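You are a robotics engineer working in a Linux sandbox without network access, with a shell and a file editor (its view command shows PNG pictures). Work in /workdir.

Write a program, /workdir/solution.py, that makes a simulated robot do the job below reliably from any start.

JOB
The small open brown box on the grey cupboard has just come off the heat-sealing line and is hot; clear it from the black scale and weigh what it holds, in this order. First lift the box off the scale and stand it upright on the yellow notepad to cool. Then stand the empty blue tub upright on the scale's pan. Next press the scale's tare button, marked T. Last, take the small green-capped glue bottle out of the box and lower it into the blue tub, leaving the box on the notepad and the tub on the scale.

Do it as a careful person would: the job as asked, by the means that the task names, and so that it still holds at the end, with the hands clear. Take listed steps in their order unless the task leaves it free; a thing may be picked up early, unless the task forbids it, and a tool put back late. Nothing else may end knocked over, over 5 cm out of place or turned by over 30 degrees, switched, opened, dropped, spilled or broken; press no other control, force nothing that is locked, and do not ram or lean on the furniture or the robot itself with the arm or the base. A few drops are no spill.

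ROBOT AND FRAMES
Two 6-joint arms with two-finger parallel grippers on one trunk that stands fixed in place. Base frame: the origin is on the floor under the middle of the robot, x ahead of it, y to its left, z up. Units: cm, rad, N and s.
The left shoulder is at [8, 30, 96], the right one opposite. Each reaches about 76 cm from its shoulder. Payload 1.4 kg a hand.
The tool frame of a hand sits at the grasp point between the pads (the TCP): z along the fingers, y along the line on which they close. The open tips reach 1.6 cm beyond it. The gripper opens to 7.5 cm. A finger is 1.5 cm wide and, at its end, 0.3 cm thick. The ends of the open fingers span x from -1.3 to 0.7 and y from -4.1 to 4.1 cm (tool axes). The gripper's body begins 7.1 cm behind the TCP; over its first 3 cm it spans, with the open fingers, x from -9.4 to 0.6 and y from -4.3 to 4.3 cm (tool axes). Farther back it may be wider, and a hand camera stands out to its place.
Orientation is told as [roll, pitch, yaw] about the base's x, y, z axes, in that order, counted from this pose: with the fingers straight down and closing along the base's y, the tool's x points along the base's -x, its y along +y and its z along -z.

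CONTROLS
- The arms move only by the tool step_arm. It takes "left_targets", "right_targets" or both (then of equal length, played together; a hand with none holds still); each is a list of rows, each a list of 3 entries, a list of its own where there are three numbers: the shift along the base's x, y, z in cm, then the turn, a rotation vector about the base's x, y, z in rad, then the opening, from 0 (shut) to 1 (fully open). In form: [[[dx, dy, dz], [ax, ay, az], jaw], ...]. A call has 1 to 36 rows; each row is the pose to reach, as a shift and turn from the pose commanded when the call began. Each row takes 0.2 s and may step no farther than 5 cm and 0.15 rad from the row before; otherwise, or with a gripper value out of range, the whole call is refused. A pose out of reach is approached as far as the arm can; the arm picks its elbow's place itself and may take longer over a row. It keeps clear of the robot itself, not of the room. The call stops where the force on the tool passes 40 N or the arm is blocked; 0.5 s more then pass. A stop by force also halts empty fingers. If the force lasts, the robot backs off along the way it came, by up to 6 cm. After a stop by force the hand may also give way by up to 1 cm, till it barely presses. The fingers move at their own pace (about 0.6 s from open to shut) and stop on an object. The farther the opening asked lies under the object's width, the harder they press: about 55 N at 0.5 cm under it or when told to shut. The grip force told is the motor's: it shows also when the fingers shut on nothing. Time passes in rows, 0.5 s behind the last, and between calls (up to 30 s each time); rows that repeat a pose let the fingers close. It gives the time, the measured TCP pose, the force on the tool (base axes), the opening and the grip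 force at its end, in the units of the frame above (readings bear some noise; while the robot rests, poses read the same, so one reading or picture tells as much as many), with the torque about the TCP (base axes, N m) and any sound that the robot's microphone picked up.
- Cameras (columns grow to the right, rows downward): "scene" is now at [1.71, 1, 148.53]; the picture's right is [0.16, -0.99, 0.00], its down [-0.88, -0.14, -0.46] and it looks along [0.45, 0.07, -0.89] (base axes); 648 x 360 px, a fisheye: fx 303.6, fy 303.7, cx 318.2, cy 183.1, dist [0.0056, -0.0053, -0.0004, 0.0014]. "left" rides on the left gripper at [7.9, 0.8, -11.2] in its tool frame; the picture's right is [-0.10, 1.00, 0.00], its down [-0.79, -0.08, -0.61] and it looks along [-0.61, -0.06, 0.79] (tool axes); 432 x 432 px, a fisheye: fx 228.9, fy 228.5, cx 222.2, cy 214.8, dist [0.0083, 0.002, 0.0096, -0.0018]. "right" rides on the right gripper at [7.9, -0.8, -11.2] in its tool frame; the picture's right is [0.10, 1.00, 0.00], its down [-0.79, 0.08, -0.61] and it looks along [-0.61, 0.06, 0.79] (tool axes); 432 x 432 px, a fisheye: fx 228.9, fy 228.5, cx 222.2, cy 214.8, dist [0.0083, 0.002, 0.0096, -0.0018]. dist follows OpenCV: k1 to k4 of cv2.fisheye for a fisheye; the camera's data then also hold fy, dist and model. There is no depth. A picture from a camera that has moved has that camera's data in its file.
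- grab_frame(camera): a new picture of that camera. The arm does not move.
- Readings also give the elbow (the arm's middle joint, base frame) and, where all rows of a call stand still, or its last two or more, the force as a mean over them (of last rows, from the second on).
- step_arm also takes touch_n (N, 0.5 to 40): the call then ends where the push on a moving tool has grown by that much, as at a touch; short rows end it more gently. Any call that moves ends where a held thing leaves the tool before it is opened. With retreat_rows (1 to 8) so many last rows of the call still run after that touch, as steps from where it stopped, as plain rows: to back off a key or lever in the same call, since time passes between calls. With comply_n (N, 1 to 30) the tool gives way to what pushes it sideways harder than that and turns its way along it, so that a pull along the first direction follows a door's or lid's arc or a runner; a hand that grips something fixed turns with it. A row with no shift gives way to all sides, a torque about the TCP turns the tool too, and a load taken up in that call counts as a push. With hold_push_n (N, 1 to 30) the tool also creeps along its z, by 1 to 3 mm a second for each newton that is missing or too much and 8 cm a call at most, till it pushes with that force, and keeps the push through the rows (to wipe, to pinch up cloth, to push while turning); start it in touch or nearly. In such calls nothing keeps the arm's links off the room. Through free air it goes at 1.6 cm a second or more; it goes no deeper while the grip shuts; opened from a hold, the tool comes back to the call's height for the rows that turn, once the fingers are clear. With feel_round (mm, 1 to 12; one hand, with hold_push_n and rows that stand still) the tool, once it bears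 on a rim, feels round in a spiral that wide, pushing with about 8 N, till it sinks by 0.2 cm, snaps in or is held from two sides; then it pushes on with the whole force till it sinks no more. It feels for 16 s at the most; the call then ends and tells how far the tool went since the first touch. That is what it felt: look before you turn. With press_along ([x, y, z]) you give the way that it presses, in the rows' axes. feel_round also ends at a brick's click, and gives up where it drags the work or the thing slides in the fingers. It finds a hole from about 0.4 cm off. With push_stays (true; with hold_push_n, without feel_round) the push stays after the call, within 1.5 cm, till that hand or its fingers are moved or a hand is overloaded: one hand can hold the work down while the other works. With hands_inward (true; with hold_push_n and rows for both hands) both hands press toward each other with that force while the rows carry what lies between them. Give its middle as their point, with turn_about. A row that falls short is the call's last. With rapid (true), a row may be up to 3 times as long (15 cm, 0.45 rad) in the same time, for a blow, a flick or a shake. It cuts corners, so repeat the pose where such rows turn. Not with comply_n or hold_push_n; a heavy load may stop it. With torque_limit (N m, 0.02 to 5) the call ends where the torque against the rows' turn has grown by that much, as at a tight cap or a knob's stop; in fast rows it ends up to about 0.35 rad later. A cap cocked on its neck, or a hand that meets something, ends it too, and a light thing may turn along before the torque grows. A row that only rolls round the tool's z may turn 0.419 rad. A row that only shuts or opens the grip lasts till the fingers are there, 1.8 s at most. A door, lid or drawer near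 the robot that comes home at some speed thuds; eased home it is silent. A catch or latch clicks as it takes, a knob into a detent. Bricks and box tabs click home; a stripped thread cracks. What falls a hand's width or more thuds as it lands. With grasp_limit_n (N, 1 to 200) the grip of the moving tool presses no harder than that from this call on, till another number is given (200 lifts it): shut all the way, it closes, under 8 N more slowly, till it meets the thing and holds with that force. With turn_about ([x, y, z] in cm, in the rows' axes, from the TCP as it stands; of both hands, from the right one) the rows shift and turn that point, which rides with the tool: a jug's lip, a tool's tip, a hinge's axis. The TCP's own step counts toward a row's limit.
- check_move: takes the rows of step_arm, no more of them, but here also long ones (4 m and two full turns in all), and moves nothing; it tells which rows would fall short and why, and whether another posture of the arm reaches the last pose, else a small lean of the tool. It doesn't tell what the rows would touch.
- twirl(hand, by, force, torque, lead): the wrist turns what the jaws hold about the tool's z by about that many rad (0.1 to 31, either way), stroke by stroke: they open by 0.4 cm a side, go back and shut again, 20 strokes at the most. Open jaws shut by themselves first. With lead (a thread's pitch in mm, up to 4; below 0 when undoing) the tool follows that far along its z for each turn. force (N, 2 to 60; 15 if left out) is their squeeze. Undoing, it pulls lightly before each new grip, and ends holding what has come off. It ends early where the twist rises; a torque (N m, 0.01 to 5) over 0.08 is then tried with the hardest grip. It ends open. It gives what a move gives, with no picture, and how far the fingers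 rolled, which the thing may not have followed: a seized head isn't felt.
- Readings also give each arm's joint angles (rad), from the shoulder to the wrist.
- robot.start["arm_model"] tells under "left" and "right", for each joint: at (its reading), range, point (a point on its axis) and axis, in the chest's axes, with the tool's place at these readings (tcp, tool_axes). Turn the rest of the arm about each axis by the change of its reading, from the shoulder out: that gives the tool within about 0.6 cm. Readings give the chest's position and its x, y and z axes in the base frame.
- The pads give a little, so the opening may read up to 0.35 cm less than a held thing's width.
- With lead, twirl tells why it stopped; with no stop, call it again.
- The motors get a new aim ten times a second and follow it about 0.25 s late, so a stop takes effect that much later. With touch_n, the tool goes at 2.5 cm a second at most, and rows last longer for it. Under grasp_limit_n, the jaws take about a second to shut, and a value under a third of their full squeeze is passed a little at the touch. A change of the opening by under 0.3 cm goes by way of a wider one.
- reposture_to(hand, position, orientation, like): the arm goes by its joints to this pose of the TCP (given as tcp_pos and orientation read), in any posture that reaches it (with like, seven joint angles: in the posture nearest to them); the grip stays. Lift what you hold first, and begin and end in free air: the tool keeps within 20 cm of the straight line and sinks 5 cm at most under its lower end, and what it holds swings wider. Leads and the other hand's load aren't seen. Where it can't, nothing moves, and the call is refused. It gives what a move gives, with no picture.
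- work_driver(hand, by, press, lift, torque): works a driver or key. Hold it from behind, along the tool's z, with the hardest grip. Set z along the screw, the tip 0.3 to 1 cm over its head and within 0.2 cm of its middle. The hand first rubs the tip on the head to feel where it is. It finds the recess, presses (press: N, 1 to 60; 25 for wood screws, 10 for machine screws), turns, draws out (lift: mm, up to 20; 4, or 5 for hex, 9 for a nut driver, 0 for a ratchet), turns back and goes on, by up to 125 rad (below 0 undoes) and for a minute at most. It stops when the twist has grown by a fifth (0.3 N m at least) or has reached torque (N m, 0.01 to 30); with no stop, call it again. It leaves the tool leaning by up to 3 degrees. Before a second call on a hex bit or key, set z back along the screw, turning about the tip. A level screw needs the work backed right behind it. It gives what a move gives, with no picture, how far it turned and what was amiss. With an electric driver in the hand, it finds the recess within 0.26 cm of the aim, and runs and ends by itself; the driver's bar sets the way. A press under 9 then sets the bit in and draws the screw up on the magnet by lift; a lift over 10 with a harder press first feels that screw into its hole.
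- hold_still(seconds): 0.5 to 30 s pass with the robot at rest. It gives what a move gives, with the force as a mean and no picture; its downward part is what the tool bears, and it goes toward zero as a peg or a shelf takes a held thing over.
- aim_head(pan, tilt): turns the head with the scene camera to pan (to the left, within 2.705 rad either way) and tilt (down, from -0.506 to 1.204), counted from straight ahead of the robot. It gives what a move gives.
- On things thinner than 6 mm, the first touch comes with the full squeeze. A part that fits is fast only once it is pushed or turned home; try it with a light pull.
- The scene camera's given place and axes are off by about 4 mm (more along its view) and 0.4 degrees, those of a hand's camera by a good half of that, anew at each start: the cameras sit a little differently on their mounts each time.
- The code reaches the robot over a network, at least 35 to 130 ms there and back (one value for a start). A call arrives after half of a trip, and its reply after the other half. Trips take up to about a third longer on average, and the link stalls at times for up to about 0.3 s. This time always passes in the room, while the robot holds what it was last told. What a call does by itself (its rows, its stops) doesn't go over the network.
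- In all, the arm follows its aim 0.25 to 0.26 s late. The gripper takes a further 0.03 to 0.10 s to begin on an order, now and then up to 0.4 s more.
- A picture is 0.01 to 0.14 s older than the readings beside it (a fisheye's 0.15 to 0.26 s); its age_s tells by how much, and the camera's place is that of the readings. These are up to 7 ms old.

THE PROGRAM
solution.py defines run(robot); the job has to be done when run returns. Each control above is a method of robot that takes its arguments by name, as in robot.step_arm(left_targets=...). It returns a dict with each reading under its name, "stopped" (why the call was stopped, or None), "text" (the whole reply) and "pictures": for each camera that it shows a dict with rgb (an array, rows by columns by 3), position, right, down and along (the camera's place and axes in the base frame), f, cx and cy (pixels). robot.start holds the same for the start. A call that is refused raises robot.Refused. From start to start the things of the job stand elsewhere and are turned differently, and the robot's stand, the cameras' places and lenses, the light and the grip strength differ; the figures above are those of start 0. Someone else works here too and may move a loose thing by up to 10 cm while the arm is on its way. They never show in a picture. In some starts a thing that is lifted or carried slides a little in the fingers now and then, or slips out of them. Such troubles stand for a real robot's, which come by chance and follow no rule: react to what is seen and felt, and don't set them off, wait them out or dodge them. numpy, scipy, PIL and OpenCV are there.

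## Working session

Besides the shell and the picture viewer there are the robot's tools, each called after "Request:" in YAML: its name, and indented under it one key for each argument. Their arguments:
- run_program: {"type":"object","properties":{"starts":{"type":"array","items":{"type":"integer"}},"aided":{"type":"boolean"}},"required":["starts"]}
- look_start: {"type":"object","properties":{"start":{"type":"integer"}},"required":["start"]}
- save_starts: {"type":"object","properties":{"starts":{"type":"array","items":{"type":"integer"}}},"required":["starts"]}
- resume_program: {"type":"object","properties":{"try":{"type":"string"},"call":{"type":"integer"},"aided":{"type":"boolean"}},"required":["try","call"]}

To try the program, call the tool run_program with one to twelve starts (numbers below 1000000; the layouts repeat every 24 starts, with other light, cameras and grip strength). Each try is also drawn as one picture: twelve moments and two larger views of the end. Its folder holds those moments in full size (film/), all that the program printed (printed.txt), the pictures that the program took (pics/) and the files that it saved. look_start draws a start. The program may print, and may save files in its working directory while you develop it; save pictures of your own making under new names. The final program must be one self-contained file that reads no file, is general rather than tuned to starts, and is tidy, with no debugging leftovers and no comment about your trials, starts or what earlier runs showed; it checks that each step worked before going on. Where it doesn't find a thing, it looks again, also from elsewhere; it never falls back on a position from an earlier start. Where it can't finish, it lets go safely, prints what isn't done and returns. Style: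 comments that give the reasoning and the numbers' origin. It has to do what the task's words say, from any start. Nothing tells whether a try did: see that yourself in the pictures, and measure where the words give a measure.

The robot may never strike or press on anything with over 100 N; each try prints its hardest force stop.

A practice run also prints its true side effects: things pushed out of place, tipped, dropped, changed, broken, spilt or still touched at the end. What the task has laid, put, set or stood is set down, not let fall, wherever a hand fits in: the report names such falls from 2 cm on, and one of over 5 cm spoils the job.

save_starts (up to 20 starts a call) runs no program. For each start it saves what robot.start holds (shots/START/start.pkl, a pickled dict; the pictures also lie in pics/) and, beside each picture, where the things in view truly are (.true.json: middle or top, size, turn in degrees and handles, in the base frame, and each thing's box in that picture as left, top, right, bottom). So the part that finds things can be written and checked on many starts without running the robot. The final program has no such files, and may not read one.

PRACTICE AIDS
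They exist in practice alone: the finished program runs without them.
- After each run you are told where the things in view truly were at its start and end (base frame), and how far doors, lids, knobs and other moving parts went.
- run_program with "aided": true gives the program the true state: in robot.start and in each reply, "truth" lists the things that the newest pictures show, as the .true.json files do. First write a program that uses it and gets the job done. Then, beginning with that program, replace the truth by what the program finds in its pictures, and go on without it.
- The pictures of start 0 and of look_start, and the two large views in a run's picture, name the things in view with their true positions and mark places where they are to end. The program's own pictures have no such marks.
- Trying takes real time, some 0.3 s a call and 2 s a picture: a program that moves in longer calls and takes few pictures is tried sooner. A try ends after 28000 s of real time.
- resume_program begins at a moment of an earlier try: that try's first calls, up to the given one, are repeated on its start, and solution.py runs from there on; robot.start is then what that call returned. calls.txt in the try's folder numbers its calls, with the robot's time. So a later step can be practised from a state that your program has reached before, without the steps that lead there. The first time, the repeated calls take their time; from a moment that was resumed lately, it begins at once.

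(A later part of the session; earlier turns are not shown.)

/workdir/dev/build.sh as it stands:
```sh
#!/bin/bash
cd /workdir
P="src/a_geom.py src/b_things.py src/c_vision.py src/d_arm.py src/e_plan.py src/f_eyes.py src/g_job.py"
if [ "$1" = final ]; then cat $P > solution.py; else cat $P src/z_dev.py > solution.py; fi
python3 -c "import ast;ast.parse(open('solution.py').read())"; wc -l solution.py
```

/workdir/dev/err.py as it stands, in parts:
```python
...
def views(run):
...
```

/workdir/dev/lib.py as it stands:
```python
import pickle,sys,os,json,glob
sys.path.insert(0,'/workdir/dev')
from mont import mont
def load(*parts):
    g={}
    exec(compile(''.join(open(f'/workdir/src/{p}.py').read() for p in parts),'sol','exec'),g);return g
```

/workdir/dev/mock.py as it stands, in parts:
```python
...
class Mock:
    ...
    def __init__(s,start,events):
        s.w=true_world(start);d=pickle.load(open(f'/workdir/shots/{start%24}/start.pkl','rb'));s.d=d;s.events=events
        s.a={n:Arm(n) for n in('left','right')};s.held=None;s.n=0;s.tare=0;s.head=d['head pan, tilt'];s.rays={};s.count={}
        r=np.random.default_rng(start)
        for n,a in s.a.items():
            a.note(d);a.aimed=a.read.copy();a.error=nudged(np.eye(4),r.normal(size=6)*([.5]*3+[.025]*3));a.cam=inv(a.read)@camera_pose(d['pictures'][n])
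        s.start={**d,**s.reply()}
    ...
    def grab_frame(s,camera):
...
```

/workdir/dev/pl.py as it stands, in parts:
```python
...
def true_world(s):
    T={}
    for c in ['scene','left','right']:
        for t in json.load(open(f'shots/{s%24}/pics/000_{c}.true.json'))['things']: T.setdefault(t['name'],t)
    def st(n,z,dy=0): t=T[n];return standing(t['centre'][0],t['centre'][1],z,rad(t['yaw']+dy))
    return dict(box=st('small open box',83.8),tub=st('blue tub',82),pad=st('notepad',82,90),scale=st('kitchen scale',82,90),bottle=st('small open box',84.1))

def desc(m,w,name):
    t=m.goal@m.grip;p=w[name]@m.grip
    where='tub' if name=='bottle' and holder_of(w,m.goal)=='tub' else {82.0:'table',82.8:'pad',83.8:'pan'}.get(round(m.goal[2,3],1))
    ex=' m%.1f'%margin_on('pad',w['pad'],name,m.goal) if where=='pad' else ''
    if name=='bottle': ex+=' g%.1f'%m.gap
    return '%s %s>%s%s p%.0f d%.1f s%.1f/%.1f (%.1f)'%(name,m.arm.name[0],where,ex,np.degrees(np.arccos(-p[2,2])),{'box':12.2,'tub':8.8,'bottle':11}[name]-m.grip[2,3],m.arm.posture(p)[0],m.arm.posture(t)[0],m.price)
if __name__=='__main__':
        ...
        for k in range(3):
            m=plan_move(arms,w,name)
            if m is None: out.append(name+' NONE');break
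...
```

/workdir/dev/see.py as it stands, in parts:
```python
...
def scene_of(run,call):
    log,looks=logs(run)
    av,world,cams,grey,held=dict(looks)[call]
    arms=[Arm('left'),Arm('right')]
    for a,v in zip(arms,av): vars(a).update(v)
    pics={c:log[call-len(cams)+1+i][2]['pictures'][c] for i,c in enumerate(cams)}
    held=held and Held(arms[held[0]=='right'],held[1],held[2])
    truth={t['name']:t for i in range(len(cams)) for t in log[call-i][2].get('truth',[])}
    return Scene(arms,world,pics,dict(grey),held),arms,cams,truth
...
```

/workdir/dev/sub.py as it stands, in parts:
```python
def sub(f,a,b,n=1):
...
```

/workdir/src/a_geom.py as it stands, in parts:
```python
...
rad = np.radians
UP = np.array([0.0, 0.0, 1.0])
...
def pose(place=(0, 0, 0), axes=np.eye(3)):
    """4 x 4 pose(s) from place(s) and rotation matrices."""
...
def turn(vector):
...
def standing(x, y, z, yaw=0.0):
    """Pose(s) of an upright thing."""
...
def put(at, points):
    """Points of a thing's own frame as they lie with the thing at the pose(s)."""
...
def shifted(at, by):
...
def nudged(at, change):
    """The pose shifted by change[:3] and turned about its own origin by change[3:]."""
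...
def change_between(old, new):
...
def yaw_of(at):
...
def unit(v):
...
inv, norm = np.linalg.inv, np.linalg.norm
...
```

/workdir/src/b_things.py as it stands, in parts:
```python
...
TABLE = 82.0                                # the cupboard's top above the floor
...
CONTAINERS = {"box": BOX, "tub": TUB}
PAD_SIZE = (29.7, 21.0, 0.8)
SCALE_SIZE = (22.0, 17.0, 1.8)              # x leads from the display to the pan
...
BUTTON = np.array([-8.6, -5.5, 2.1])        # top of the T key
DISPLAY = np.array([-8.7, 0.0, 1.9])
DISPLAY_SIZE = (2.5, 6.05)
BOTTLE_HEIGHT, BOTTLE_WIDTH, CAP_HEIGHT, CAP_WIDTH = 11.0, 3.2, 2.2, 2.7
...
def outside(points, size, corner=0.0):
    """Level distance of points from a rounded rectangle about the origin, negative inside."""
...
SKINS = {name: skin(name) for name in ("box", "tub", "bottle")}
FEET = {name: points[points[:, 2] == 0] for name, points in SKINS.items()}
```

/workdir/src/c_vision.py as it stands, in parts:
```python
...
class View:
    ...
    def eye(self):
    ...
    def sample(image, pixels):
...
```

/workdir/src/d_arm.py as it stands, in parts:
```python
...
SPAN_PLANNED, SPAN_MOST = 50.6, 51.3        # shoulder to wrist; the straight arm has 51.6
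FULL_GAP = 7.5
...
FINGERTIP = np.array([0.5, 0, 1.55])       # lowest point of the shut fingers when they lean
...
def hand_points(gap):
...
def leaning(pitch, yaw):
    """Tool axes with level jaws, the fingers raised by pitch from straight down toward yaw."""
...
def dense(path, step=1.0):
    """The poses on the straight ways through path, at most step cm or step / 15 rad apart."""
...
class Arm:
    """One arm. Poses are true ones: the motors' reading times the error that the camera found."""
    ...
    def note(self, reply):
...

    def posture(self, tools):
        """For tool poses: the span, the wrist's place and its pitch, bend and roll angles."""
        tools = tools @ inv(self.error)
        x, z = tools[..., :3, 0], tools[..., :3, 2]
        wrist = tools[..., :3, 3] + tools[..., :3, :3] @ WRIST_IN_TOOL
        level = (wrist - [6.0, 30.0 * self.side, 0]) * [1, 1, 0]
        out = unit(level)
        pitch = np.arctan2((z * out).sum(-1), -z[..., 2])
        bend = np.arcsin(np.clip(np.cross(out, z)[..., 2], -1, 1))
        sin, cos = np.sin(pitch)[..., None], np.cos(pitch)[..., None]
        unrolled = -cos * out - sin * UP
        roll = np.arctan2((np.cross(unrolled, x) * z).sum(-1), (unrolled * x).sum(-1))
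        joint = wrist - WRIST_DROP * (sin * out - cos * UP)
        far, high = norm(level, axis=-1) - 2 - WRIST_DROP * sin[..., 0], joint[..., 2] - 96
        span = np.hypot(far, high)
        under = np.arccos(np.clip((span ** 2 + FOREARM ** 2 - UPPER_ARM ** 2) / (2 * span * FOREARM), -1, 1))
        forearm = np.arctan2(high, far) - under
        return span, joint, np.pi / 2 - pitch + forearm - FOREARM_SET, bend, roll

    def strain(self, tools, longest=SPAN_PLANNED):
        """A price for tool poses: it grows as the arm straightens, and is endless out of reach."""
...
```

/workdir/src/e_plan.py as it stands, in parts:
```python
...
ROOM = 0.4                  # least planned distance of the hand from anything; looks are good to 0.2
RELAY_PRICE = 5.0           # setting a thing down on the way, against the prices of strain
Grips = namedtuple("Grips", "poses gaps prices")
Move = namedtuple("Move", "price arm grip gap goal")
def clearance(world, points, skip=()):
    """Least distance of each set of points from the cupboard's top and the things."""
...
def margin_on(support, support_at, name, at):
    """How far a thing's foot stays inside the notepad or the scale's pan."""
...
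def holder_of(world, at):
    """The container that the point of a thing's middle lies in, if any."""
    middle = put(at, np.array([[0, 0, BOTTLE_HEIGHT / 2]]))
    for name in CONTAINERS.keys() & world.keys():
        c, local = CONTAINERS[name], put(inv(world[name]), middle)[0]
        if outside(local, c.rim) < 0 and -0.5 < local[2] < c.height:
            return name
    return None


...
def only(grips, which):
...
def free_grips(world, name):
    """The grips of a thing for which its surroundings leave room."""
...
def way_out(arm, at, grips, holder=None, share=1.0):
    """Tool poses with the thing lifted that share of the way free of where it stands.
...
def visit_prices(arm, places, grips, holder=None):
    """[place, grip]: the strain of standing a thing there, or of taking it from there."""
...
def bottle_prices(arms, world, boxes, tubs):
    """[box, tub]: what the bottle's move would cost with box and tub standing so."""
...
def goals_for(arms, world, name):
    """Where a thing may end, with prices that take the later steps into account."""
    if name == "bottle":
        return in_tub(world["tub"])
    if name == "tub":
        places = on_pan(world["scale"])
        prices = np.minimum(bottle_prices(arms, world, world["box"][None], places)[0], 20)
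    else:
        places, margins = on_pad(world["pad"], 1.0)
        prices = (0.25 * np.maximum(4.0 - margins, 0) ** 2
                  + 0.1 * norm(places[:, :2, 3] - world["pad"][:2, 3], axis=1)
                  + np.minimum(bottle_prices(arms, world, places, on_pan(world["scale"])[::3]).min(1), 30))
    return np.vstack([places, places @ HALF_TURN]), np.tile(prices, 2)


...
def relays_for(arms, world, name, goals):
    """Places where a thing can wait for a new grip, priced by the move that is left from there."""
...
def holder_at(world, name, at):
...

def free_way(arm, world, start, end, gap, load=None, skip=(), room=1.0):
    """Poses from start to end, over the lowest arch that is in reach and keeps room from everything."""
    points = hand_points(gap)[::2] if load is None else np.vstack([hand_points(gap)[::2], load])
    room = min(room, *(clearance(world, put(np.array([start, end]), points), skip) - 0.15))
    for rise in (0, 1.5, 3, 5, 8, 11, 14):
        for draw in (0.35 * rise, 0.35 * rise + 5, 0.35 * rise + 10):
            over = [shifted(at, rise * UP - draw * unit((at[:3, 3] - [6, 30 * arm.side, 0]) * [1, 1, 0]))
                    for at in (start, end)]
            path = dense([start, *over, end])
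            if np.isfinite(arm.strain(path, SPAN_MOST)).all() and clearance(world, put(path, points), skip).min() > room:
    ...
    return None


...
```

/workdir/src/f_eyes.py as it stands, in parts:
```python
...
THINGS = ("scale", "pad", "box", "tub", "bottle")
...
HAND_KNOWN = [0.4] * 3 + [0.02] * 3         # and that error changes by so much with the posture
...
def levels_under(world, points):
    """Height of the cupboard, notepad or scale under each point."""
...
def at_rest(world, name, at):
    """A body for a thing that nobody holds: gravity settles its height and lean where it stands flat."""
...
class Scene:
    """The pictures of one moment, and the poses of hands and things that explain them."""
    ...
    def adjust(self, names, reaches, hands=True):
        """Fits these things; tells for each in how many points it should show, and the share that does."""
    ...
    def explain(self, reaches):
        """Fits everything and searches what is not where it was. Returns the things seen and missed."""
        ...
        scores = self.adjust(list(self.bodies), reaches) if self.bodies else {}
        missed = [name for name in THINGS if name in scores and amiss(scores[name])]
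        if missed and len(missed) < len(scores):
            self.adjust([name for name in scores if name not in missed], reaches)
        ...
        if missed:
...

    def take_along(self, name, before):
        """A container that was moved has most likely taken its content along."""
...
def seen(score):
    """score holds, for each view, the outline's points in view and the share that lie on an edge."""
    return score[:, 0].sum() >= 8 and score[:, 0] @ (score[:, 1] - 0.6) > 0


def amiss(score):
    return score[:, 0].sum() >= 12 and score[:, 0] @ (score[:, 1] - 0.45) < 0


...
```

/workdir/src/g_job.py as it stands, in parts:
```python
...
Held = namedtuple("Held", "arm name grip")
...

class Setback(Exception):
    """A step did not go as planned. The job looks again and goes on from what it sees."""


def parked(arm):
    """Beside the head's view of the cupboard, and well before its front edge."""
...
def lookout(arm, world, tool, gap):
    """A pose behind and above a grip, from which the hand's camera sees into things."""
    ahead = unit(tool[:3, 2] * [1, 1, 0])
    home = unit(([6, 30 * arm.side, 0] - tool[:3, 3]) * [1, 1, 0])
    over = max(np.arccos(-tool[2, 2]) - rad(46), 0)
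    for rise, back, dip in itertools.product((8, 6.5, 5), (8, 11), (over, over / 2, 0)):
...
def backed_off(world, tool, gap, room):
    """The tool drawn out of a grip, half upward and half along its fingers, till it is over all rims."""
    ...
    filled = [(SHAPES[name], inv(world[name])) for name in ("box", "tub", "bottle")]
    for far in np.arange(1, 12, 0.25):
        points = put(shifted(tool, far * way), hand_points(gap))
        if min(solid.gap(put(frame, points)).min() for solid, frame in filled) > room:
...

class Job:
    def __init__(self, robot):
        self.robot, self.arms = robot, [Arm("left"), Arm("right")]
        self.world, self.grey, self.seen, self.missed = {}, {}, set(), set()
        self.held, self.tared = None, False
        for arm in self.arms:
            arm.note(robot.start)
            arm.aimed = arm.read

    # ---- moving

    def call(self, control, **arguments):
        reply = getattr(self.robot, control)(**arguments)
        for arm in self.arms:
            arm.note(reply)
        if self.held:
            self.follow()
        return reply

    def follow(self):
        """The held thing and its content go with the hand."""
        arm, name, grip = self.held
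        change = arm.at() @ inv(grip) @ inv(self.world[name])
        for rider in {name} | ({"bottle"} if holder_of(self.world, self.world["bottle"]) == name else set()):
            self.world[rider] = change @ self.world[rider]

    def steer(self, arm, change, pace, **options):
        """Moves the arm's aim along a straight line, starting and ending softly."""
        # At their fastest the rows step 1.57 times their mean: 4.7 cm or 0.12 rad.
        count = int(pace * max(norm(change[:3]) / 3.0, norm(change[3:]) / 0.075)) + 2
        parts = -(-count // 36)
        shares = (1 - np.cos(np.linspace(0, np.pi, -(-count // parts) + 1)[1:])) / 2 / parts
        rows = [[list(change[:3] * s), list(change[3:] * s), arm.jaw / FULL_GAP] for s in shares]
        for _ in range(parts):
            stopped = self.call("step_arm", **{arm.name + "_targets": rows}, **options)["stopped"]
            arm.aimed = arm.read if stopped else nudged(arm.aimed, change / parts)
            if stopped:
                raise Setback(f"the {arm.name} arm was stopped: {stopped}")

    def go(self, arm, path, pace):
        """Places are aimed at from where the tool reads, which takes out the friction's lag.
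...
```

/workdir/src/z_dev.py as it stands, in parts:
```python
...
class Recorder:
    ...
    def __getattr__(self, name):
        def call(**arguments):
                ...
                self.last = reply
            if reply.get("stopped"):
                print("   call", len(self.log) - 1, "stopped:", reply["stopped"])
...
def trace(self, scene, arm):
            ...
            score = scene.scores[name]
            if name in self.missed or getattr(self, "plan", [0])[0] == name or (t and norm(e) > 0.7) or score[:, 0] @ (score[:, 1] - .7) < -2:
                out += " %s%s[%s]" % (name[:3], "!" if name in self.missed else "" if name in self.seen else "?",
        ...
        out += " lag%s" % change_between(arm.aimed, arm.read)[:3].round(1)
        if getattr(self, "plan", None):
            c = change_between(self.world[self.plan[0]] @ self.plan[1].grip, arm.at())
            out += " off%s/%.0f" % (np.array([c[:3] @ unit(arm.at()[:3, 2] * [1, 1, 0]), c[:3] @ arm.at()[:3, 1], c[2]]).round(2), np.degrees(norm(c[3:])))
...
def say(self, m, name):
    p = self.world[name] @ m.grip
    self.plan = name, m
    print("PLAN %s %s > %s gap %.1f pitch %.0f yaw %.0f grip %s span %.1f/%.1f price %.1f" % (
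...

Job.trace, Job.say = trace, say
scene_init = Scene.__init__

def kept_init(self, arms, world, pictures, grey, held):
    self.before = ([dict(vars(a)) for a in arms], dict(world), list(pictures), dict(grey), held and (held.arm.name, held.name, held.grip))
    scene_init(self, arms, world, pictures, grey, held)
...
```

```bash
cd /workdir/dev && cp -r ../src ../src_old1 && python3 - <<'EOF'
from sub import sub
import re
s=open('/workdir/src/e_plan.py').read()
i=s.index('def free_way(')
s=s[:i]+'''def homeward(arm, at):
    return unit(([6, 30 * arm.side, 0] - at[:3, 3]) * [1, 1, 0])


def free_way(arm, world, start, end, gap, load=np.zeros((0, 3)), skip=()):
    """The best arch in reach from start to end, or None.

    A moving arm sags by up to 2 cm, so level stretches that leave less than WAY_ROOM are dear,
    while rising and sinking beside a thing is not. Drawing in toward the shoulder buys height.
    """
    points = np.vstack([hand_points(gap)[::3], load[::2]])
    least = min(0.6, *(clearance(world, put(np.array([start, end]), points), skip) - 0.15))

    def length(a, b):
        return 0.03 * norm((a - b)[:3, 3])

    def price(a, b):
        path = dense([a, b], 1.5)
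        if not np.isfinite(arm.strain(path[1:], SPAN_MOST)).all():
            return np.inf
        spots = put(path, points)
        room, level = clearance(world, spots, skip), norm(np.diff(spots[..., :2], axis=0), axis=-1).max(1)
        tight = np.maximum(WAY_ROOM - (room[1:] + room[:-1]) / 2, 0)
        return 0.1 * tight ** 2 @ level + length(a, b) if room.min() > least else np.inf

    steps = sorted({(rise, draw) for rise in (0, 1.5, 3, 5, 8, 12) for draw in (0, 0.4 * rise, 0.4 * rise + 6)})
    ups, downs = ([shifted(at, rise * UP + draw * homeward(arm, at)) for rise, draw in steps] for at in (start, end))
    legs = np.add.outer([0] + [price(start, up) for up in ups[1:]], [price(down, end) for down in downs])
    bounds, best = legs + [[length(up, down) for down in downs] for up in ups], Way(np.inf, None)
    for i, k in zip(*np.unravel_index(np.argsort(bounds, axis=None), bounds.shape)):
        if bounds[i, k] >= best.price:
            break
        way = Way(legs[i, k] + price(ups[i], downs[k]), [ups[i]] * bool(i) + [downs[k]] * bool(k) + [end])
        best = way if way.price < best.price else best
    return best if best.poses else None


def riders(world, name):
    """A thing and what it holds."""
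    return (name, "bottle") if "bottle" in world and holder_of(world, world["bottle"]) == name else (name,)


def carrying_way(arm, world, name, start, grip, goal):
    """From the tool pose start to just over the goal, with the thing in hand."""
    skip = riders(world, name)
    if clearance(world, put(goal @ grip, hand_points(4.0)), skip) < 0.2:
        return None
    end = way_out(arm, goal, grip, holder_at(world, name, goal))
    return free_way(arm, world, start, end, 3.0, put(inv(grip), SKINS[name]), skip)


def plan_move(arms, world, name, takers, grip=None):
    """The cheapest move of a thing toward its goal by one of the takers; grip is given once it is held."""
    goals, held = goals_for(arms, world, name), grip is not None
    start, source = world[name], holder_at(world, name, world[name])
    grips = Grips(grip[None], np.zeros(1), np.zeros(1)) if held else free_grips(world, name)
    best = Move(np.inf, None, None, None, None)

    def try_places(places, prices, holder=None):
        nonlocal best
        for arm in takers:
            taking = grips.prices + (0 if held else visit_prices(arm, start[None], grips.poses, source)[0])
            usable = only(grips._replace(prices=taking), np.isfinite(taking))
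            if not len(usable.poses) or not len(places):
                continue
            totals, found = usable.prices + prices[:, None] + visit_prices(arm, places, usable.poses, holder), 0
            for k in np.argsort(totals.min(1))[:16]:
                g = np.argmin(totals[k])
                if totals[k, g] >= best.price or found == 3:
                    break
                lifted = start @ grip if held else way_out(arm, start, usable.poses[g], source)
                way = carrying_way(arm, world, name, lifted, usable.poses[g], places[k])
                found += bool(way)
                if way and totals[k, g] + way.price < best.price:
                    best = Move(totals[k, g] + way.price, arm, usable.poses[g], usable.gaps[g], places[k])

    try_places(*goals, ("tub", world["tub"]) if name == "bottle" else None)
    if best.price > goals[1].min() + RELAY_PRICE:
        try_places(*relays_for(arms, world, name, goals))
    return best if best.arm else None
'''
s=s.replace('''RELAY_PRICE = 5.0           # setting a thing down on the way, against the prices of strain
''','''WAY_ROOM = 3.3              # and what hand and load should keep from things on a level stretch
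RELAY_PRICE = 6.0           # setting a thing down on the way, against the prices of strain
Way = namedtuple("Way", "price poses")
''')
s=s.replace('''    """The container that the point of a thing's middle lies in, if any."""
    middle = put(at, np.array([[0, 0, BOTTLE_HEIGHT / 2]]))
    for name in CONTAINERS.keys() & world.keys():
        c, local = CONTAINERS[name], put(inv(world[name]), middle)[0]
        if outside(local, c.rim) < 0 and -0.5 < local[2] < c.height:
''','''    """The container that the bottle's foot is in at this pose, if any."""
    for name in CONTAINERS.keys() & world.keys():
        c, local = CONTAINERS[name], (inv(world[name]) @ at)[:3, 3]
        if outside(local, c.rim) < 0 and -2.5 < local[2] < c.height:
''')
s=s.replace('''        prices = np.minimum(bottle_prices(arms, world, world["box"][None], places)[0], 20)
''','''        prices = (np.minimum(bottle_prices(arms, world, world["box"][None], places)[0], 20)
                  + np.maximum(1.3 - margin_on("scale", world["scale"], name, places), 0))
''')
open('/workdir/src/e_plan.py','w').write(s)

sub('f_eyes','''    return score[:, 0].sum() >= 8 and score[:, 0] @ (score[:, 1] - 0.6) > 0
''','''    plain = (score[:, 0] >= 16) & (score[:, 1] > 0.85)
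    return plain.any() or (score[:, 0].sum() >= 8 and score[:, 0] @ (score[:, 1] - 0.6) > 0)
''')
sub('f_eyes','''score[:, 0] @ (score[:, 1] - 0.45) < 0
''','''score[:, 0] @ (score[:, 1] - 0.45) < 0 and not seen(score)
''')
sub('f_eyes','''        missed = [name for name in THINGS if name in scores and amiss(scores[name])]
''','''        if self.carried and scores[self.carried[0]][-1, 1] < 0.7:
            scores = self.find_slid(self.carried[0], scores, reaches)
        missed = [name for name in THINGS if name in scores and amiss(scores[name])]
''')
sub('f_eyes','''    def take_along(''','''    def find_slid(self, name, scores, reaches):
        """A held thing that doesn't fit may have sunk in the fingers or swung about the pinch."""
        body = self.bodies[name]
        best, was = (scores[name][:, 0] @ (scores[name][:, 1] - 0.6) + 3, body.prior), body.prior
        for swing, sunk in itertools.product((0, 0.15, -0.15, 0.3, -0.3, 0.5, -0.5), (0, 0.7)):
            body.prior = shifted(pose(axes=turn([0, swing, 0])) @ was, -sunk * was[:3, 2])
            self.adjust([name], (25, 20, 16, 12, 9, 6, 4, 3), hands=False)
            body.prior = body.at
            score = self.adjust([name], (4, 3), hands=False)[name]
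            if seen(score) and score[:, 0] @ (score[:, 1] - 0.6) > best[0]:
                best = score[:, 0] @ (score[:, 1] - 0.6), body.at
        body.prior = best[1]
        return self.adjust(list(self.bodies), reaches)

    def take_along(''')
open('/workdir/src/f_eyes.py','a').write('''

def lettering_width(view, scale):
    """How wide the text on the scale's display is, or None if the display is not in plain view."""
    y, x = np.meshgrid(np.arange(-4.3, 4.3, 0.05), np.arange(-2.2, 2.2, 0.05))
    pixels = view.pixels(put(scale, DISPLAY + np.stack([x, y, 0 * x], -1)))
    patch = view.sample(view.rgb[..., 1], pixels).astype(np.uint8)
    lit = cv2.threshold(patch, 0, 1, cv2.THRESH_OTSU)[1]
    blobs = cv2.findContours(lit, cv2.RETR_EXTERNAL, cv2.CHAIN_APPROX_SIMPLE)[0]
    panel = cv2.convexHull(max(blobs, key=cv2.contourArea)) if blobs else np.zeros((1, 1, 2), np.int32)
    if not 0.85 < cv2.contourArea(panel) * 0.05 ** 2 / np.prod(DISPLAY_SIZE) < 1.2:
        return None
    inner = cv2.erode(cv2.fillConvexPoly(0 * lit, panel, 1), np.ones((9, 9)))
    ink = y[0, (inner > lit).sum(0) > 3]
    return np.ptp(ink) if len(ink) else None
''')

s=open('/workdir/src/g_job.py').read()
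s=s[:s.index('Held = ')]+'''Held = namedtuple("Held", "arm name grip gap origin")
FREE, CARRY, FINE = 1.0, 2.5, 8.0           # paces: 1 is about 15 cm a second on average
PINCHED = {"box": (0.08, 0.9), "tub": (0.08, 1.1), "bottle": (1.9, 3.4)}    # openings that mean a hold
ZERO_WIDTH = 3.3                            # the display's "0 g" is 2.7 cm wide, and each digit adds 1.15
'''+s[s.index('\n\nclass Setback'):s.index('class Job:')]+'''class Job:
    def __init__(self, robot):
        self.robot, self.arms = robot, [Arm("left"), Arm("right")]
        self.world, self.grey, self.seen, self.missed = {}, {}, set(), set()
        self.held, self.tared, self.presses = None, False, 0
        for arm in self.arms:
            arm.note(robot.start)
            arm.aimed = arm.read

    # ---- moving

    def call(self, control, **arguments):
        reply = getattr(self.robot, control)(**arguments)
        for arm in self.arms:
            arm.note(reply)
        if self.held:
            self.follow()
        return reply

    def follow(self):
        """The held thing and its content go with the hand; once the fingers are shut, it has fallen."""
        arm, name, grip = self.held[:3]
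        at = arm.at() @ inv(grip)
        if arm.gap < PINCHED[name][0]:
            print(f"The {name} has slipped out of the fingers.")
            self.held, at = None, at_rest(self.world, name, standing(*at[:2, 3], TABLE + 2, yaw_of(at))).at
        change = at @ inv(self.world[name])
        for rider in riders(self.world, name):
            self.world[rider] = change @ self.world[rider]

    def steer(self, arm, change, pace):
        """Moves the arm's aim along a straight line, starting and ending softly."""
        # At their fastest the rows step 1.57 times their mean: 4.7 cm or 0.12 rad.
        count = int(pace * max(norm(change[:3]) / 3.0, norm(change[3:]) / 0.075)) + 2
        parts = -(-count // 36)
        shares = (1 - np.cos(np.linspace(0, np.pi, -(-count // parts) + 1)[1:])) / 2 / parts
        rows = [[list(change[:3] * s), list(change[3:] * s), arm.jaw / FULL_GAP] for s in shares]
        for _ in range(parts):
            lead, held = -arm.lag(), self.held
            stopped = self.call("step_arm", **{arm.name + "_targets": rows})["stopped"]
            arm.aimed = nudged(arm.read, lead) if stopped else nudged(arm.aimed, change / parts)
            if stopped or self.held is not held:
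                raise Setback(f"The {arm.name} arm's move was cut short ({stopped}).")

    def go(self, arm, path, pace):
        """Places are aimed at from where the tool reads, which takes out the friction's lag.

        Turns are not: chasing the sticky wrist would only throw the fingertips about.
        """
        for target in path:
            read = target @ inv(arm.error)
            self.steer(arm, np.r_[read[:3, 3] - arm.read[:3, 3], change_between(arm.aimed, read)[3:]], pace)
            self.check_free(arm)

    def check_free(self, arm):
        """The soft arm gives way long before it feels much: a touch shows as more lag than friction makes.

        Friction leaves the free tool up to 0.8 cm aside of its aim, 0.9 over, 2.4 under and 3.5 degrees off.
        """
        lag = arm.lag()
        if norm(lag[:2]) > 1.7 or not -3.8 < lag[2] < 2.0 or norm(lag[3:]) > rad(6):
            raise Setback(f"The {arm.name} hand is held up.")

    def settle(self, arm, target, aside, high):
        """Nudges the aim until the tool is within these distances of the target's place."""
        for _ in range(5):
            off = (target @ inv(arm.error))[:3, 3] - arm.read[:3, 3]
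            off[2] *= abs(off[2]) > high
            if norm(off) < aside:
                break
            self.steer(arm, np.r_[0.8 * off, 0, 0, 0], FINE)
            self.check_free(arm)

    def creep(self, arm, target):
        """Goes in short steps, each aimed anew, so that friction can't take the tool off its line."""
        self.go(arm, dense([arm.at(), target], 1.3)[1:], FINE / 2)

    def ease(self, arm):
        """Takes back what the aim lies sideways or downward beyond the tool, so that it stops pressing."""
        lag = arm.lag()
        self.steer(arm, np.r_[lag[:2], max(lag[2], 0), lag[3:] * (norm(lag[3:]) > rad(4))], FREE)

    def travel(self, arm, target, pace=FREE):
        way = free_way(arm, self.world, arm.at(), target, arm.jaw)
        if way is None:
            raise Setback(f"There is no free way for the {arm.name} hand.")
        self.go(arm, way.poses, pace)

    def set_jaws(self, arm, gap, step=FULL_GAP):
        """Steps of under 0.3 cm would make the jaws open wider first."""
        count = max(int(abs(gap - arm.jaw) / step), 1)
        gaps = list(np.linspace(arm.jaw, gap, count + 1)[1:]) + [gap]
        arm.jaw = gap
        self.call("step_arm", **{arm.name + "_targets": [[[0, 0, 0], [0, 0, 0], g / FULL_GAP] for g in gaps]})

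    def park(self, arm):
        """Draws an empty hand out from among the things and takes it out of the head's view."""
        target = parked(arm)
        if norm((arm.at() - target)[:3, 3]) > 4:
            way = None
            if self.world:
                self.creep(arm, backed_off(self.world, arm.at(), arm.jaw, 1.5))
                way = free_way(arm, self.world, arm.at(), target, arm.jaw)
            self.go(arm, way.poses if way else [shifted(arm.at(), 4 * UP + 8 * homeward(arm, arm.at())), target], FREE)

    # ---- looking

    def look(self, arm=None):
        """Takes the head's picture and a hand's, and corrects what is known of hand and things."""
        held = self.held
        self.call("hold_still", seconds=0.5)            # pictures are up to 0.26 s old
        if self.held is not held:
            raise Setback("The hand is empty.")
        pictures = {}
        for camera in ("scene", arm.name) if arm else ("scene",):
            pictures[camera] = self.robot.grab_frame(camera=camera)["pictures"][camera]
        scene = Scene(self.arms, self.world, pictures, self.grey, self.held)
        first = arm and arm.doubt[0] > HAND_KNOWN[0]
        self.seen, self.missed = scene.explain((30, 25, 20, 16) * bool(first) + (12, 9, 6, 4, 3, 3))
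        self.world = scene.world()
        if arm and (self.held or any(scene.scores[name][1].prod() > 25 for name in self.seen)):
            arm.error, arm.doubt = inv(arm.read) @ scene.hands[arm.name].at, np.array(HAND_KNOWN)
        if self.held:
            self.held = self.held._replace(grip=inv(scene.bodies[self.held.name].at))
        return scene

    def watch(self, arm, *needed):
        """A look on the way: nothing may have been moved, and what is needed must not be gone."""
        before = dict(self.world)
        scene = self.look(arm)
        for name in [name for name in THINGS if name not in scene.carried]:
            change = change_between(before[name], self.world[name])
            moved = norm(change[:3]) > 1.5 or (name != "bottle" and abs(np.sin(change[5])) > 0.15)
            if moved or (name in needed and name in self.missed):
                raise Setback(f"The {name} is not where it was.")
        return scene

    def survey(self):
        """Finds all things with the arms out of the way."""
        for arm in self.arms:
            self.park(arm)
        self.look()
        if len(self.seen) < len(THINGS):
            raise Setback("Not seen: " + ", ".join(set(THINGS) - self.seen))

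    def learn_hand(self, arm):
        """Shows the scale to a hand's camera from a safe distance, to learn where the hand truly is."""
        mount = mount_of(arm, self.robot.grab_frame(camera=arm.name)["pictures"][arm.name])
        arm.mount = arm.mount if mount is None else mount
        scale = self.world["scale"][:3, 3]
        place = np.array([scale[0] - 19, scale[1] + np.clip(30 * arm.side - scale[1], -16, 16), 107])
        self.travel(arm, pose(place, leaning(rad(42), np.arctan2(*(scale - place)[1::-1]) * 0.7)))
        self.look(arm)

    # ---- moving a thing

    def plan(self, name, takers):
        move = plan_move(self.arms, self.world, name, takers)
        if move is None:
            raise Setback(f"No grip of the {name} is in reach.")
        if abs(move.gap - move.arm.jaw) > 0.1:
            self.set_jaws(move.arm, move.gap)
        return move

    def take(self, name):
        """Closes in on a thing, looking after each stage, and grips it. Returns its goal."""
        move = self.plan(name, self.arms)
        arm = move.arm
        self.travel(arm, lookout(arm, self.world, self.world[name] @ move.grip, move.gap))
        self.watch(arm, name)
        move = self.plan(name, [arm])

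        def aim(room=None):
            tool = self.world[name] @ move.grip
            return backed_off(self.world, tool, move.gap, room) if room else tool

        aside = 0.15 if name == "bottle" else 0.25
        self.travel(arm, aim(2.2), CARRY)
        self.watch(arm, name)
        self.creep(arm, aim(0.7))
        self.settle(arm, aim(0.7), 0.25, 0.5)
        self.watch(arm, name)
        self.settle(arm, aim(0.7), aside, 0.6)
        self.creep(arm, aim())
        self.settle(arm, aim(), aside, 0.3)
        self.watch(arm, name)
        self.settle(arm, aim(), aside + 0.05, 0.45)
        self.set_jaws(arm, 0.0, 0.45)
        if not PINCHED[name][0] < arm.gap < PINCHED[name][1]:
            self.set_jaws(arm, move.gap, 0.45)
            raise Setback(f"The fingers did not close on the {name}.")
        self.held = Held(arm, name, inv(self.world[name]) @ arm.at(), move.gap, self.world[name])
        return move.goal

    def lift(self):
        """Takes the held thing up and out of what it stands in, unless it is free already."""
        arm, name, grip = self.held[:3]
        start = self.world[name]
        source = holder_at(self.world, name, start)
        feet = put(start, FEET[name])
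        lacking = 1 - (feet[:, 2] - levels_under(self.world, feet)).min() / 2
        shares = np.linspace(0, 1, 5)[1:] if source else [min(lacking, 1)]
        if shares[-1] > 0.2:
            path = [way_out(arm, start, grip, source, share) for share in shares]
            self.go(arm, path, FINE)
            if (path[-1] - arm.at())[2, 3] > 0.4:
                self.go(arm, path[-1:], FINE)

    def deliver(self, goal=None):
        """Carries the held thing to the goal, else to the best place in reach, and sets it down."""
        arm, name = self.held[:2]
        self.lift()
        self.watch(arm)
        way = goal is not None and carrying_way(arm, self.world, name, arm.at(), self.held.grip, goal)
        if not way:
            move = plan_move(self.arms, self.world, name, [arm], self.held.grip)
            goal = move.goal if move else self.held.origin
            way = carrying_way(arm, self.world, name, arm.at(), self.held.grip, goal)
        if not way:
            raise Setback(f"There is no free way for the {name}.")
        support = support_of(self.world, name, goal)
        local = inv(self.world.get(support, np.eye(4))) @ goal

        def place():
            return self.world.get(support, np.eye(4)) @ local

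        def aim(share):
            return way_out(arm, place(), self.held.grip, holder_at(self.world, name, place()), share)

        self.go(arm, way.poses[:-1] + [shifted(way.poses[-1], 0.5 * UP)], CARRY)
        self.watch(arm, support)
        self.settle(arm, aim(1), 0.3, 1.2)
        self.go(arm, [aim(share) for share in ((0.8, 0.55, 0.3, 0.12) if support in CONTAINERS else (0.65,))], FINE)
        self.watch(arm)
        self.set_down(place())

    def set_down(self, goal):
        """Lowers the held thing upright onto its place until it sinks no more, and lets go."""
        arm, name, grip, gap = self.held[:4]
        self.settle(arm, shifted(goal, 1.2 * UP) @ grip, 0.2, 1.2)
        stalled = 0
        for _ in range(16):
            off, was = (goal @ grip - arm.at())[:3, 3], arm.read[2, 3]
            turning = change_between(arm.aimed, goal @ grip @ inv(arm.error))[3:]
            self.steer(arm, np.r_[0.6 * off[:2] * (off[2] < -0.5), -0.4, turning], FINE)
            stalled = stalled + 1 if off[2] > -0.6 and was - arm.read[2, 3] < 0.12 else 0
            print("   lower %.2f lag %.2f" % (self.world[name][2, 3] - goal[2, 3], arm.lag()[2]))
            if stalled == 2 or arm.lag()[2] > 1.7:
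                break
        self.steer(arm, np.r_[0, 0, 0.7, 0, 0, 0], FINE)
        self.held = None
        self.set_jaws(arm, max(gap, 4.0) if name == "bottle" else gap, 0.45)

    # ---- the tare

    def tare(self):
        """Presses the T key with the shut fingertips; the display must then show a single digit."""
        arm, grip = plan_press(self.arms, self.world)

        def aim(height, back=0):
            return shifted(self.world["scale"] @ grip, [-back, 0, height])

        self.set_jaws(arm, 0.0)
        self.travel(arm, aim(7, 3))
        self.watch(arm, "scale")
        self.go(arm, [aim(3)], CARRY)
        self.watch(arm, "scale")
        self.creep(arm, aim(0.8))
        self.watch(arm, "scale")
        self.settle(arm, aim(0.8), 0.15, 0.5)
        # The arm yields about 0.5 cm per newton; each further press is a little firmer.
        self.presses += 1
        for _ in range(12):
            off = (aim(0) - arm.at())[:3, 3]
            self.steer(arm, np.r_[0.6 * off[:2], -0.7, 0, 0, 0], FINE / 2)
            print("   press", -off.round(2), arm.lag()[:3].round(1))
            if arm.lag()[2] > min(1.5 + self.presses, 5):
                break
        self.ease(arm)
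        self.go(arm, [aim(3), aim(7, 3)], CARRY)
        width = lettering_width(self.look(arm).views[1], self.world["scale"])
        print("   width", width)
        if width is None or width > ZERO_WIDTH:
            raise Setback("The display does not show 0 g.")
        self.tared = True

    # ---- the whole

    def next_step(self):
        world = self.world
        if margin_on("pad", world["pad"], "box", world["box"]) < 0.2:
            return "box"
        if margin_on("scale", world["scale"], "tub", world["tub"]) < -0.3:
            return "tub"
        if not self.tared:
            return "tare"
        if holder_of(world, world["bottle"]) != "tub":
            return "bottle"
        return None

    def advance(self):
        """Does what is due as things now stand. Tells whether the job is done."""
        if self.held:
            self.deliver()
        self.survey()
        for arm in self.arms:
            if arm.doubt[0] > HAND_KNOWN[0]:
                self.learn_hand(arm)
                self.park(arm)
        step = self.next_step()
        if step == "tare":
            self.tare()
        elif step:
            self.deliver(self.take(step))
        return step is None

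    def work(self):
        self.call("aim_head", pan=0.1, tilt=0.75)
        setbacks = 0
        for _ in range(20):
            try:
                if self.advance():
                    print("DONE")
                    return
            except Setback as reason:
                print("Setback:", reason)
                setbacks += 1
                if setbacks > 4:
                    return
                for arm in self.arms:
                    self.ease(arm)


def run(robot):
    Job(robot).work()
'''
s=s.replace('''    home = unit(([6, 30 * arm.side, 0] - tool[:3, 3]) * [1, 1, 0])
''','''    home = homeward(arm, tool)
''')
s=s.replace('''    for far in np.arange(1, 12, 0.25):
        points = put(shifted(tool, far * way), hand_points(gap))''','''    for far in np.arange(0, 12, 0.25):
        points = put(shifted(tool, far * way), hand_points(gap))''')
open('/workdir/src/g_job.py','w').write(s)
sub('d_arm','''    def posture(''','''    def lag(self):
        """How far the tool is from its aim, as a shift and a turn."""
        return change_between(self.aimed, self.read)

    def posture(''')
sub('e_plan','''def homeward(''','''def support_of(world, name, at):
    """The thing that something would stand in or on, or None for the bare cupboard."""
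    under = [other for other, size in (("pad", PAD_SIZE), ("scale", SCALE_SIZE))
             if outside((inv(world[other]) @ at)[:3, 3], size[:2]) < 0]
    return (holder_at(world, name, at) or under or [None])[0]


def homeward(''')
open('/workdir/src/e_plan.py','a').write('''

def plan_press(arms, world):
    """The arm, and its tool's pose in the scale's frame, for a steep fingertip on the T key."""
    pitch, yaw = [a.ravel() for a in np.meshgrid(rad(np.arange(20, 61, 5)), rad(np.arange(-60, 61, 10)))]
    axes = leaning(pitch, yaw)
    grips = pose(BUTTON - axes @ FINGERTIP, axes)
    tools = world["scale"] @ grips
    room = clearance(world, put(tools, hand_points(0.0)), ("scale",))
    prices = np.array([arm.strain(shifted(tools, 3 * UP)) for arm in arms])
    prices += (pitch - rad(30)) ** 2 + 0.3 * yaw ** 2 + np.maximum(3 - room, 0) ** 2
    side, k = np.unravel_index(np.argmin(prices), prices.shape)
    return arms[side], grips[k]
''')

# dev tracer now wraps the job from outside
s=open('/workdir/src/z_dev.py').read()
s=s.replace('''Job.trace, Job.say = trace, say
''','''job_look, job_plan, job_mount = Job.look, Job.plan, mount_of


def traced_look(self, arm=None):
    scene = job_look(self, arm)
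    trace(self, scene, arm)
    return scene


def traced_plan(self, name, takers):
    move = job_plan(self, name, takers)
    if len(takers) == 1:
        say(self, move, name)
    return move


def mount_of(arm, picture):
    out = job_mount(arm, picture)
    if out is None:
        print("NO MOUNT")
    return out


Job.look, Job.plan = traced_look, traced_plan
''').replace('getattr(self, "plan", [0])','getattr(self, "meant", [0])').replace('getattr(self, "plan", None)','getattr(self, "meant", None)').replace('self.plan[','self.meant[').replace('self.plan =','self.meant =')
s=s.replace('held and (held.arm.name, held.name, held.grip))','held and (held.arm.name, *held[1:]))')
s=s.replace('''            if reply.get("stopped"):''','''            if "sound" in reply.get("text", "").lower() or "heard" in reply.get("text", "").lower():
                print("   call", len(self.log) - 1, [l for l in reply["text"].splitlines() if "sound" in l.lower() or "heard" in l.lower()])
            if reply.get("stopped"):''')
open('/workdir/src/z_dev.py','w').write(s)
s=open('see.py').read().replace("held[1],held[2])","*(list(held[1:])+[0,0])[:4])");open('see.py','w').write(s)
s=open('pl.py').read().replace("m=plan_move(arms,w,name)","m=plan_move(arms,w,name,arms)").replace("f'shots/","f'/workdir/shots/")
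s=s.replace("    return '%s %s>","""    way=carrying_way(m.arm,w,name,way_out(m.arm,w[name],m.grip,holder_at(w,name,w[name])),m.grip,m.goal);ex+=' w%.1f'%way.price
    return '%s %s>""");open('pl.py','w').write(s)
EOF
export OMP_NUM_THREADS=1; (python3 pl.py $(seq 0 11) > /tmp/p1.txt 2>&1 &) ; python3 pl.py $(seq 12 23) > /tmp/p2.txt 2>&1; sleep 8; cat /tmp/p1.txt /tmp/p2.txt | sed -e 's/ s[0-9.]*\/[0-9.]*//g; s/ d[0-9.]*//g; s/bottle/b/g'
```

```text
0 box l>pad m2.8 w1.1 p68 (11.7) | tub l>pan w0.7 p64 (11.2) | b r>table g5.0 w1.0 p44 (7.8) | b l>tub g5.0 w1.1 p60 (1.1) 6s
1 box l>pan w0.2 p52 (16.9) | box r>pad m3.0 w1.1 p68 (11.2) | tub l>pan w1.0 p52 (7.9) | b r>table g5.0 w1.0 p44 (7.5) | b l>tub g5.0 w1.0 p72 (1.0) 8s
2 box l>pad m1.3 w1.0 p64 (14.0) | tub l>pan w0.7 p60 (10.5) | b r>table g4.2 w1.0 p52 (9.6) | b l>tub g5.0 w1.0 p56 (1.0) 8s
3 box l>pad m-0.0 w0.8 p68 (22.7) | box r>pad m1.6 w0.3 p60 (12.1) | tub l>pan w0.8 p68 (11.1) | b r>pad m1.3 g3.8 w0.9 p52 (9.4) | b l>tub g5.0 w1.0 p68 (1.0) 6s
4 box r>pad m4.4 w0.9 p52 (4.3) | tub l>pan w1.1 p60 (5.9) | b r>tub g4.2 w1.0 p48 (2.9) 3s
5 box l>pad m2.7 w0.9 p60 (7.8) | tub l>pan w0.8 p48 (6.2) | b l>tub g3.4 w0.9 p60 (5.3) 3s
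6 box r>pad m2.3 w0.9 p60 (7.7) | tub l>pan w1.1 p60 (7.7) | b r>tub g3.4 w0.9 p56 (4.9) 3s
7 box l>pad m2.9 w0.9 p68 (11.4) | tub l>pan w1.0 p60 (9.7) | b r>table g5.0 w1.0 p44 (7.8) | b l>tub g5.0 w0.9 p64 (0.9) 5s
8 box l>pad m1.2 w0.9 p68 (12.9) | tub l>pan w0.9 p68 (8.4) | b r>table g5.0 w1.0 p44 (7.9) | b l>tub g5.0 w0.9 p60 (0.9) 6s
9 box l>pad m1.2 w0.7 p60 (10.3) | tub l>pan w0.8 p48 (6.8) | b l>tub g3.4 w0.7 p60 (5.7) 3s
10 box l>pad m1.1 w0.7 p68 (16.8) | tub l>pan w1.0 p64 (10.8) | b r>pad m1.3 g3.4 w0.8 p56 (10.6) | b r>tub g5.0 w1.6 p72 (2.3) 6s
11 box l>pad m-0.0 w0.7 p68 (23.2) | box r>pad m2.9 w0.4 p64 (13.7) | tub l>pan w1.0 p52 (12.3) | b r>pad m0.9 g3.4 w0.8 p60 (11.6) | b l>tub g5.0 w0.8 p68 (0.9) 6s
12 box l>pad m1.2 w1.0 p68 (13.0) | tub l>pan w0.9 p60 (9.6) | b r>table g5.0 w1.0 p44 (8.0) | b l>tub g5.0 w1.0 p60 (1.0) 7s
13 box r>pad m2.8 w1.2 p72 (14.4) | tub l>pan w0.9 p64 (12.1) | b r>tub g3.4 w1.1 p60 (8.4) 3s
14 box l>pad m2.2 w0.9 p52 (7.2) | tub l>pan w1.0 p68 (7.1) | b l>tub g3.4 w0.9 p56 (4.5) 3s
15 box r>pad m5.3 w1.1 p52 (5.1) | tub l>pan w1.1 p60 (6.2) | b r>tub g3.4 w1.1 p52 (4.1) 3s
16 box r>pad m5.3 w0.8 p56 (5.1) | tub l>pan w1.1 p60 (6.6) | b r>tub g3.4 w0.8 p56 (3.9) 3s
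17 box l>pan w0.2 p48 (19.8) | box r>pad m2.8 w1.1 p68 (14.2) | tub l>pan w0.8 p52 (10.2) | b r>pad m0.9 g3.4 w0.9 p52 (9.6) | b l>tub g5.0 w1.0 p72 (1.0) 9s
18 box l>pan w0.2 p52 (20.8) | box r>pad m2.4 w0.9 p68 (15.0) | tub l>pan w0.8 p48 (11.5) | b r>table g3.4 w0.9 p56 (10.8) | b l>tub g5.0 w0.9 p64 (0.9) 6s
19 box l>pad m2.4 w1.0 p60 (7.5) | tub l>pan w0.8 p64 (5.3) | b l>tub g3.4 w1.0 p56 (4.8) 3s
20 box l>pad m2.8 w0.9 p68 (11.9) | tub l>pan w0.8 p52 (8.3) | b r>table g5.0 w1.0 p44 (7.8) | b l>tub g5.0 w0.9 p64 (0.9) 5s
21 box l>pad m1.6 w0.7 p72 (17.5) | tub l>pan w0.8 p68 (11.5) | b r>table g3.8 w0.8 p56 (11.2) | b l>tub g5.0 w1.2 p60 (1.2) 5s
22 box r>pad m3.0 w1.1 p64 (7.6) | tub l>pan w1.2 p60 (7.6) | b r>tub g3.4 w1.1 p56 (5.1) 3s
23 box l>table w0.6 p48 (19.3) | box r>pad m4.0 w0.8 p52 (8.8) | tub l>pan w0.8 p48 (8.2) | b r>table g5.0 w1.1 p44 (7.8) | b l>tub g5.0 w1.1 p64 (1.1) 7s
```

```bash
cd /workdir/dev && export OMP_NUM_THREADS=1; (python3 mock.py 0 > /tmp/m0.txt 2>&1 &); python3 mock.py 5 'slip("tub",6)' 'slide("box",5,[0,0,-.3,.25])' > /tmp/m1.txt 2>&1; sleep 3; grep -v "^#\|lower\|press" /tmp/m0.txt /tmp/m1.txt | cut -c1-170; ./build.sh
```

```text
/tmp/m1.txt:PLAN box left > [ 58.  -11.9  82.8] gap 2.9 pitch 52 yaw -0 grip [-2.5  4.  10.8] span 42.1/47.1 price 6.7
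/tmp/m1.txt:      [mock] slid
/tmp/m1.txt:      [mock] box let go 0.0 high
/tmp/m1.txt:      [mock] touch 35 {'box': np.float64(-0.1), 'tub': np.float64(32.9), 'pad': np.float64(7.2), 'scale': np.float64(9.8), 'bottle': np.float64(1.1)}
/tmp/m1.txt:PLAN tub left > [64.8 13.4 83.8] gap 3.8 pitch 48 yaw 13 grip [-6.   0.5  6.8] span 45.2/44.0 price 5.0
/tmp/m1.txt:      [mock] tub let go 5.0 high
/tmp/m1.txt:   call 102 stopped: the held thing left the tool
/tmp/m1.txt:The tub has slipped out of the fingers.
/tmp/m1.txt:Setback: The left arm's move was cut short (the held thing left the tool).
/tmp/m1.txt:PLAN tub left > [64.8 13.4 83.8] gap 3.8 pitch 44 yaw 10 grip [-6.   0.5  6.8] span 45.9/45.3 price 4.8
/tmp/m1.txt:      [mock] tub let go 0.0 high
/tmp/m1.txt:   width 2.79999999999999
/tmp/m1.txt:PLAN bottle left > [65.  13.2 84.2] gap 3.4 pitch 56 yaw -24 grip [-0.   0.  10.6] span 49.3/44.0 price 4.7
/tmp/m1.txt:      [mock] bottle let go -0.0 high
/tmp/m1.txt:DONE
/tmp/m1.txt:END box margin 2.4 tub margin 1.6 tare 45 bottle in tub calls 139 26s
1574 solution.py
```

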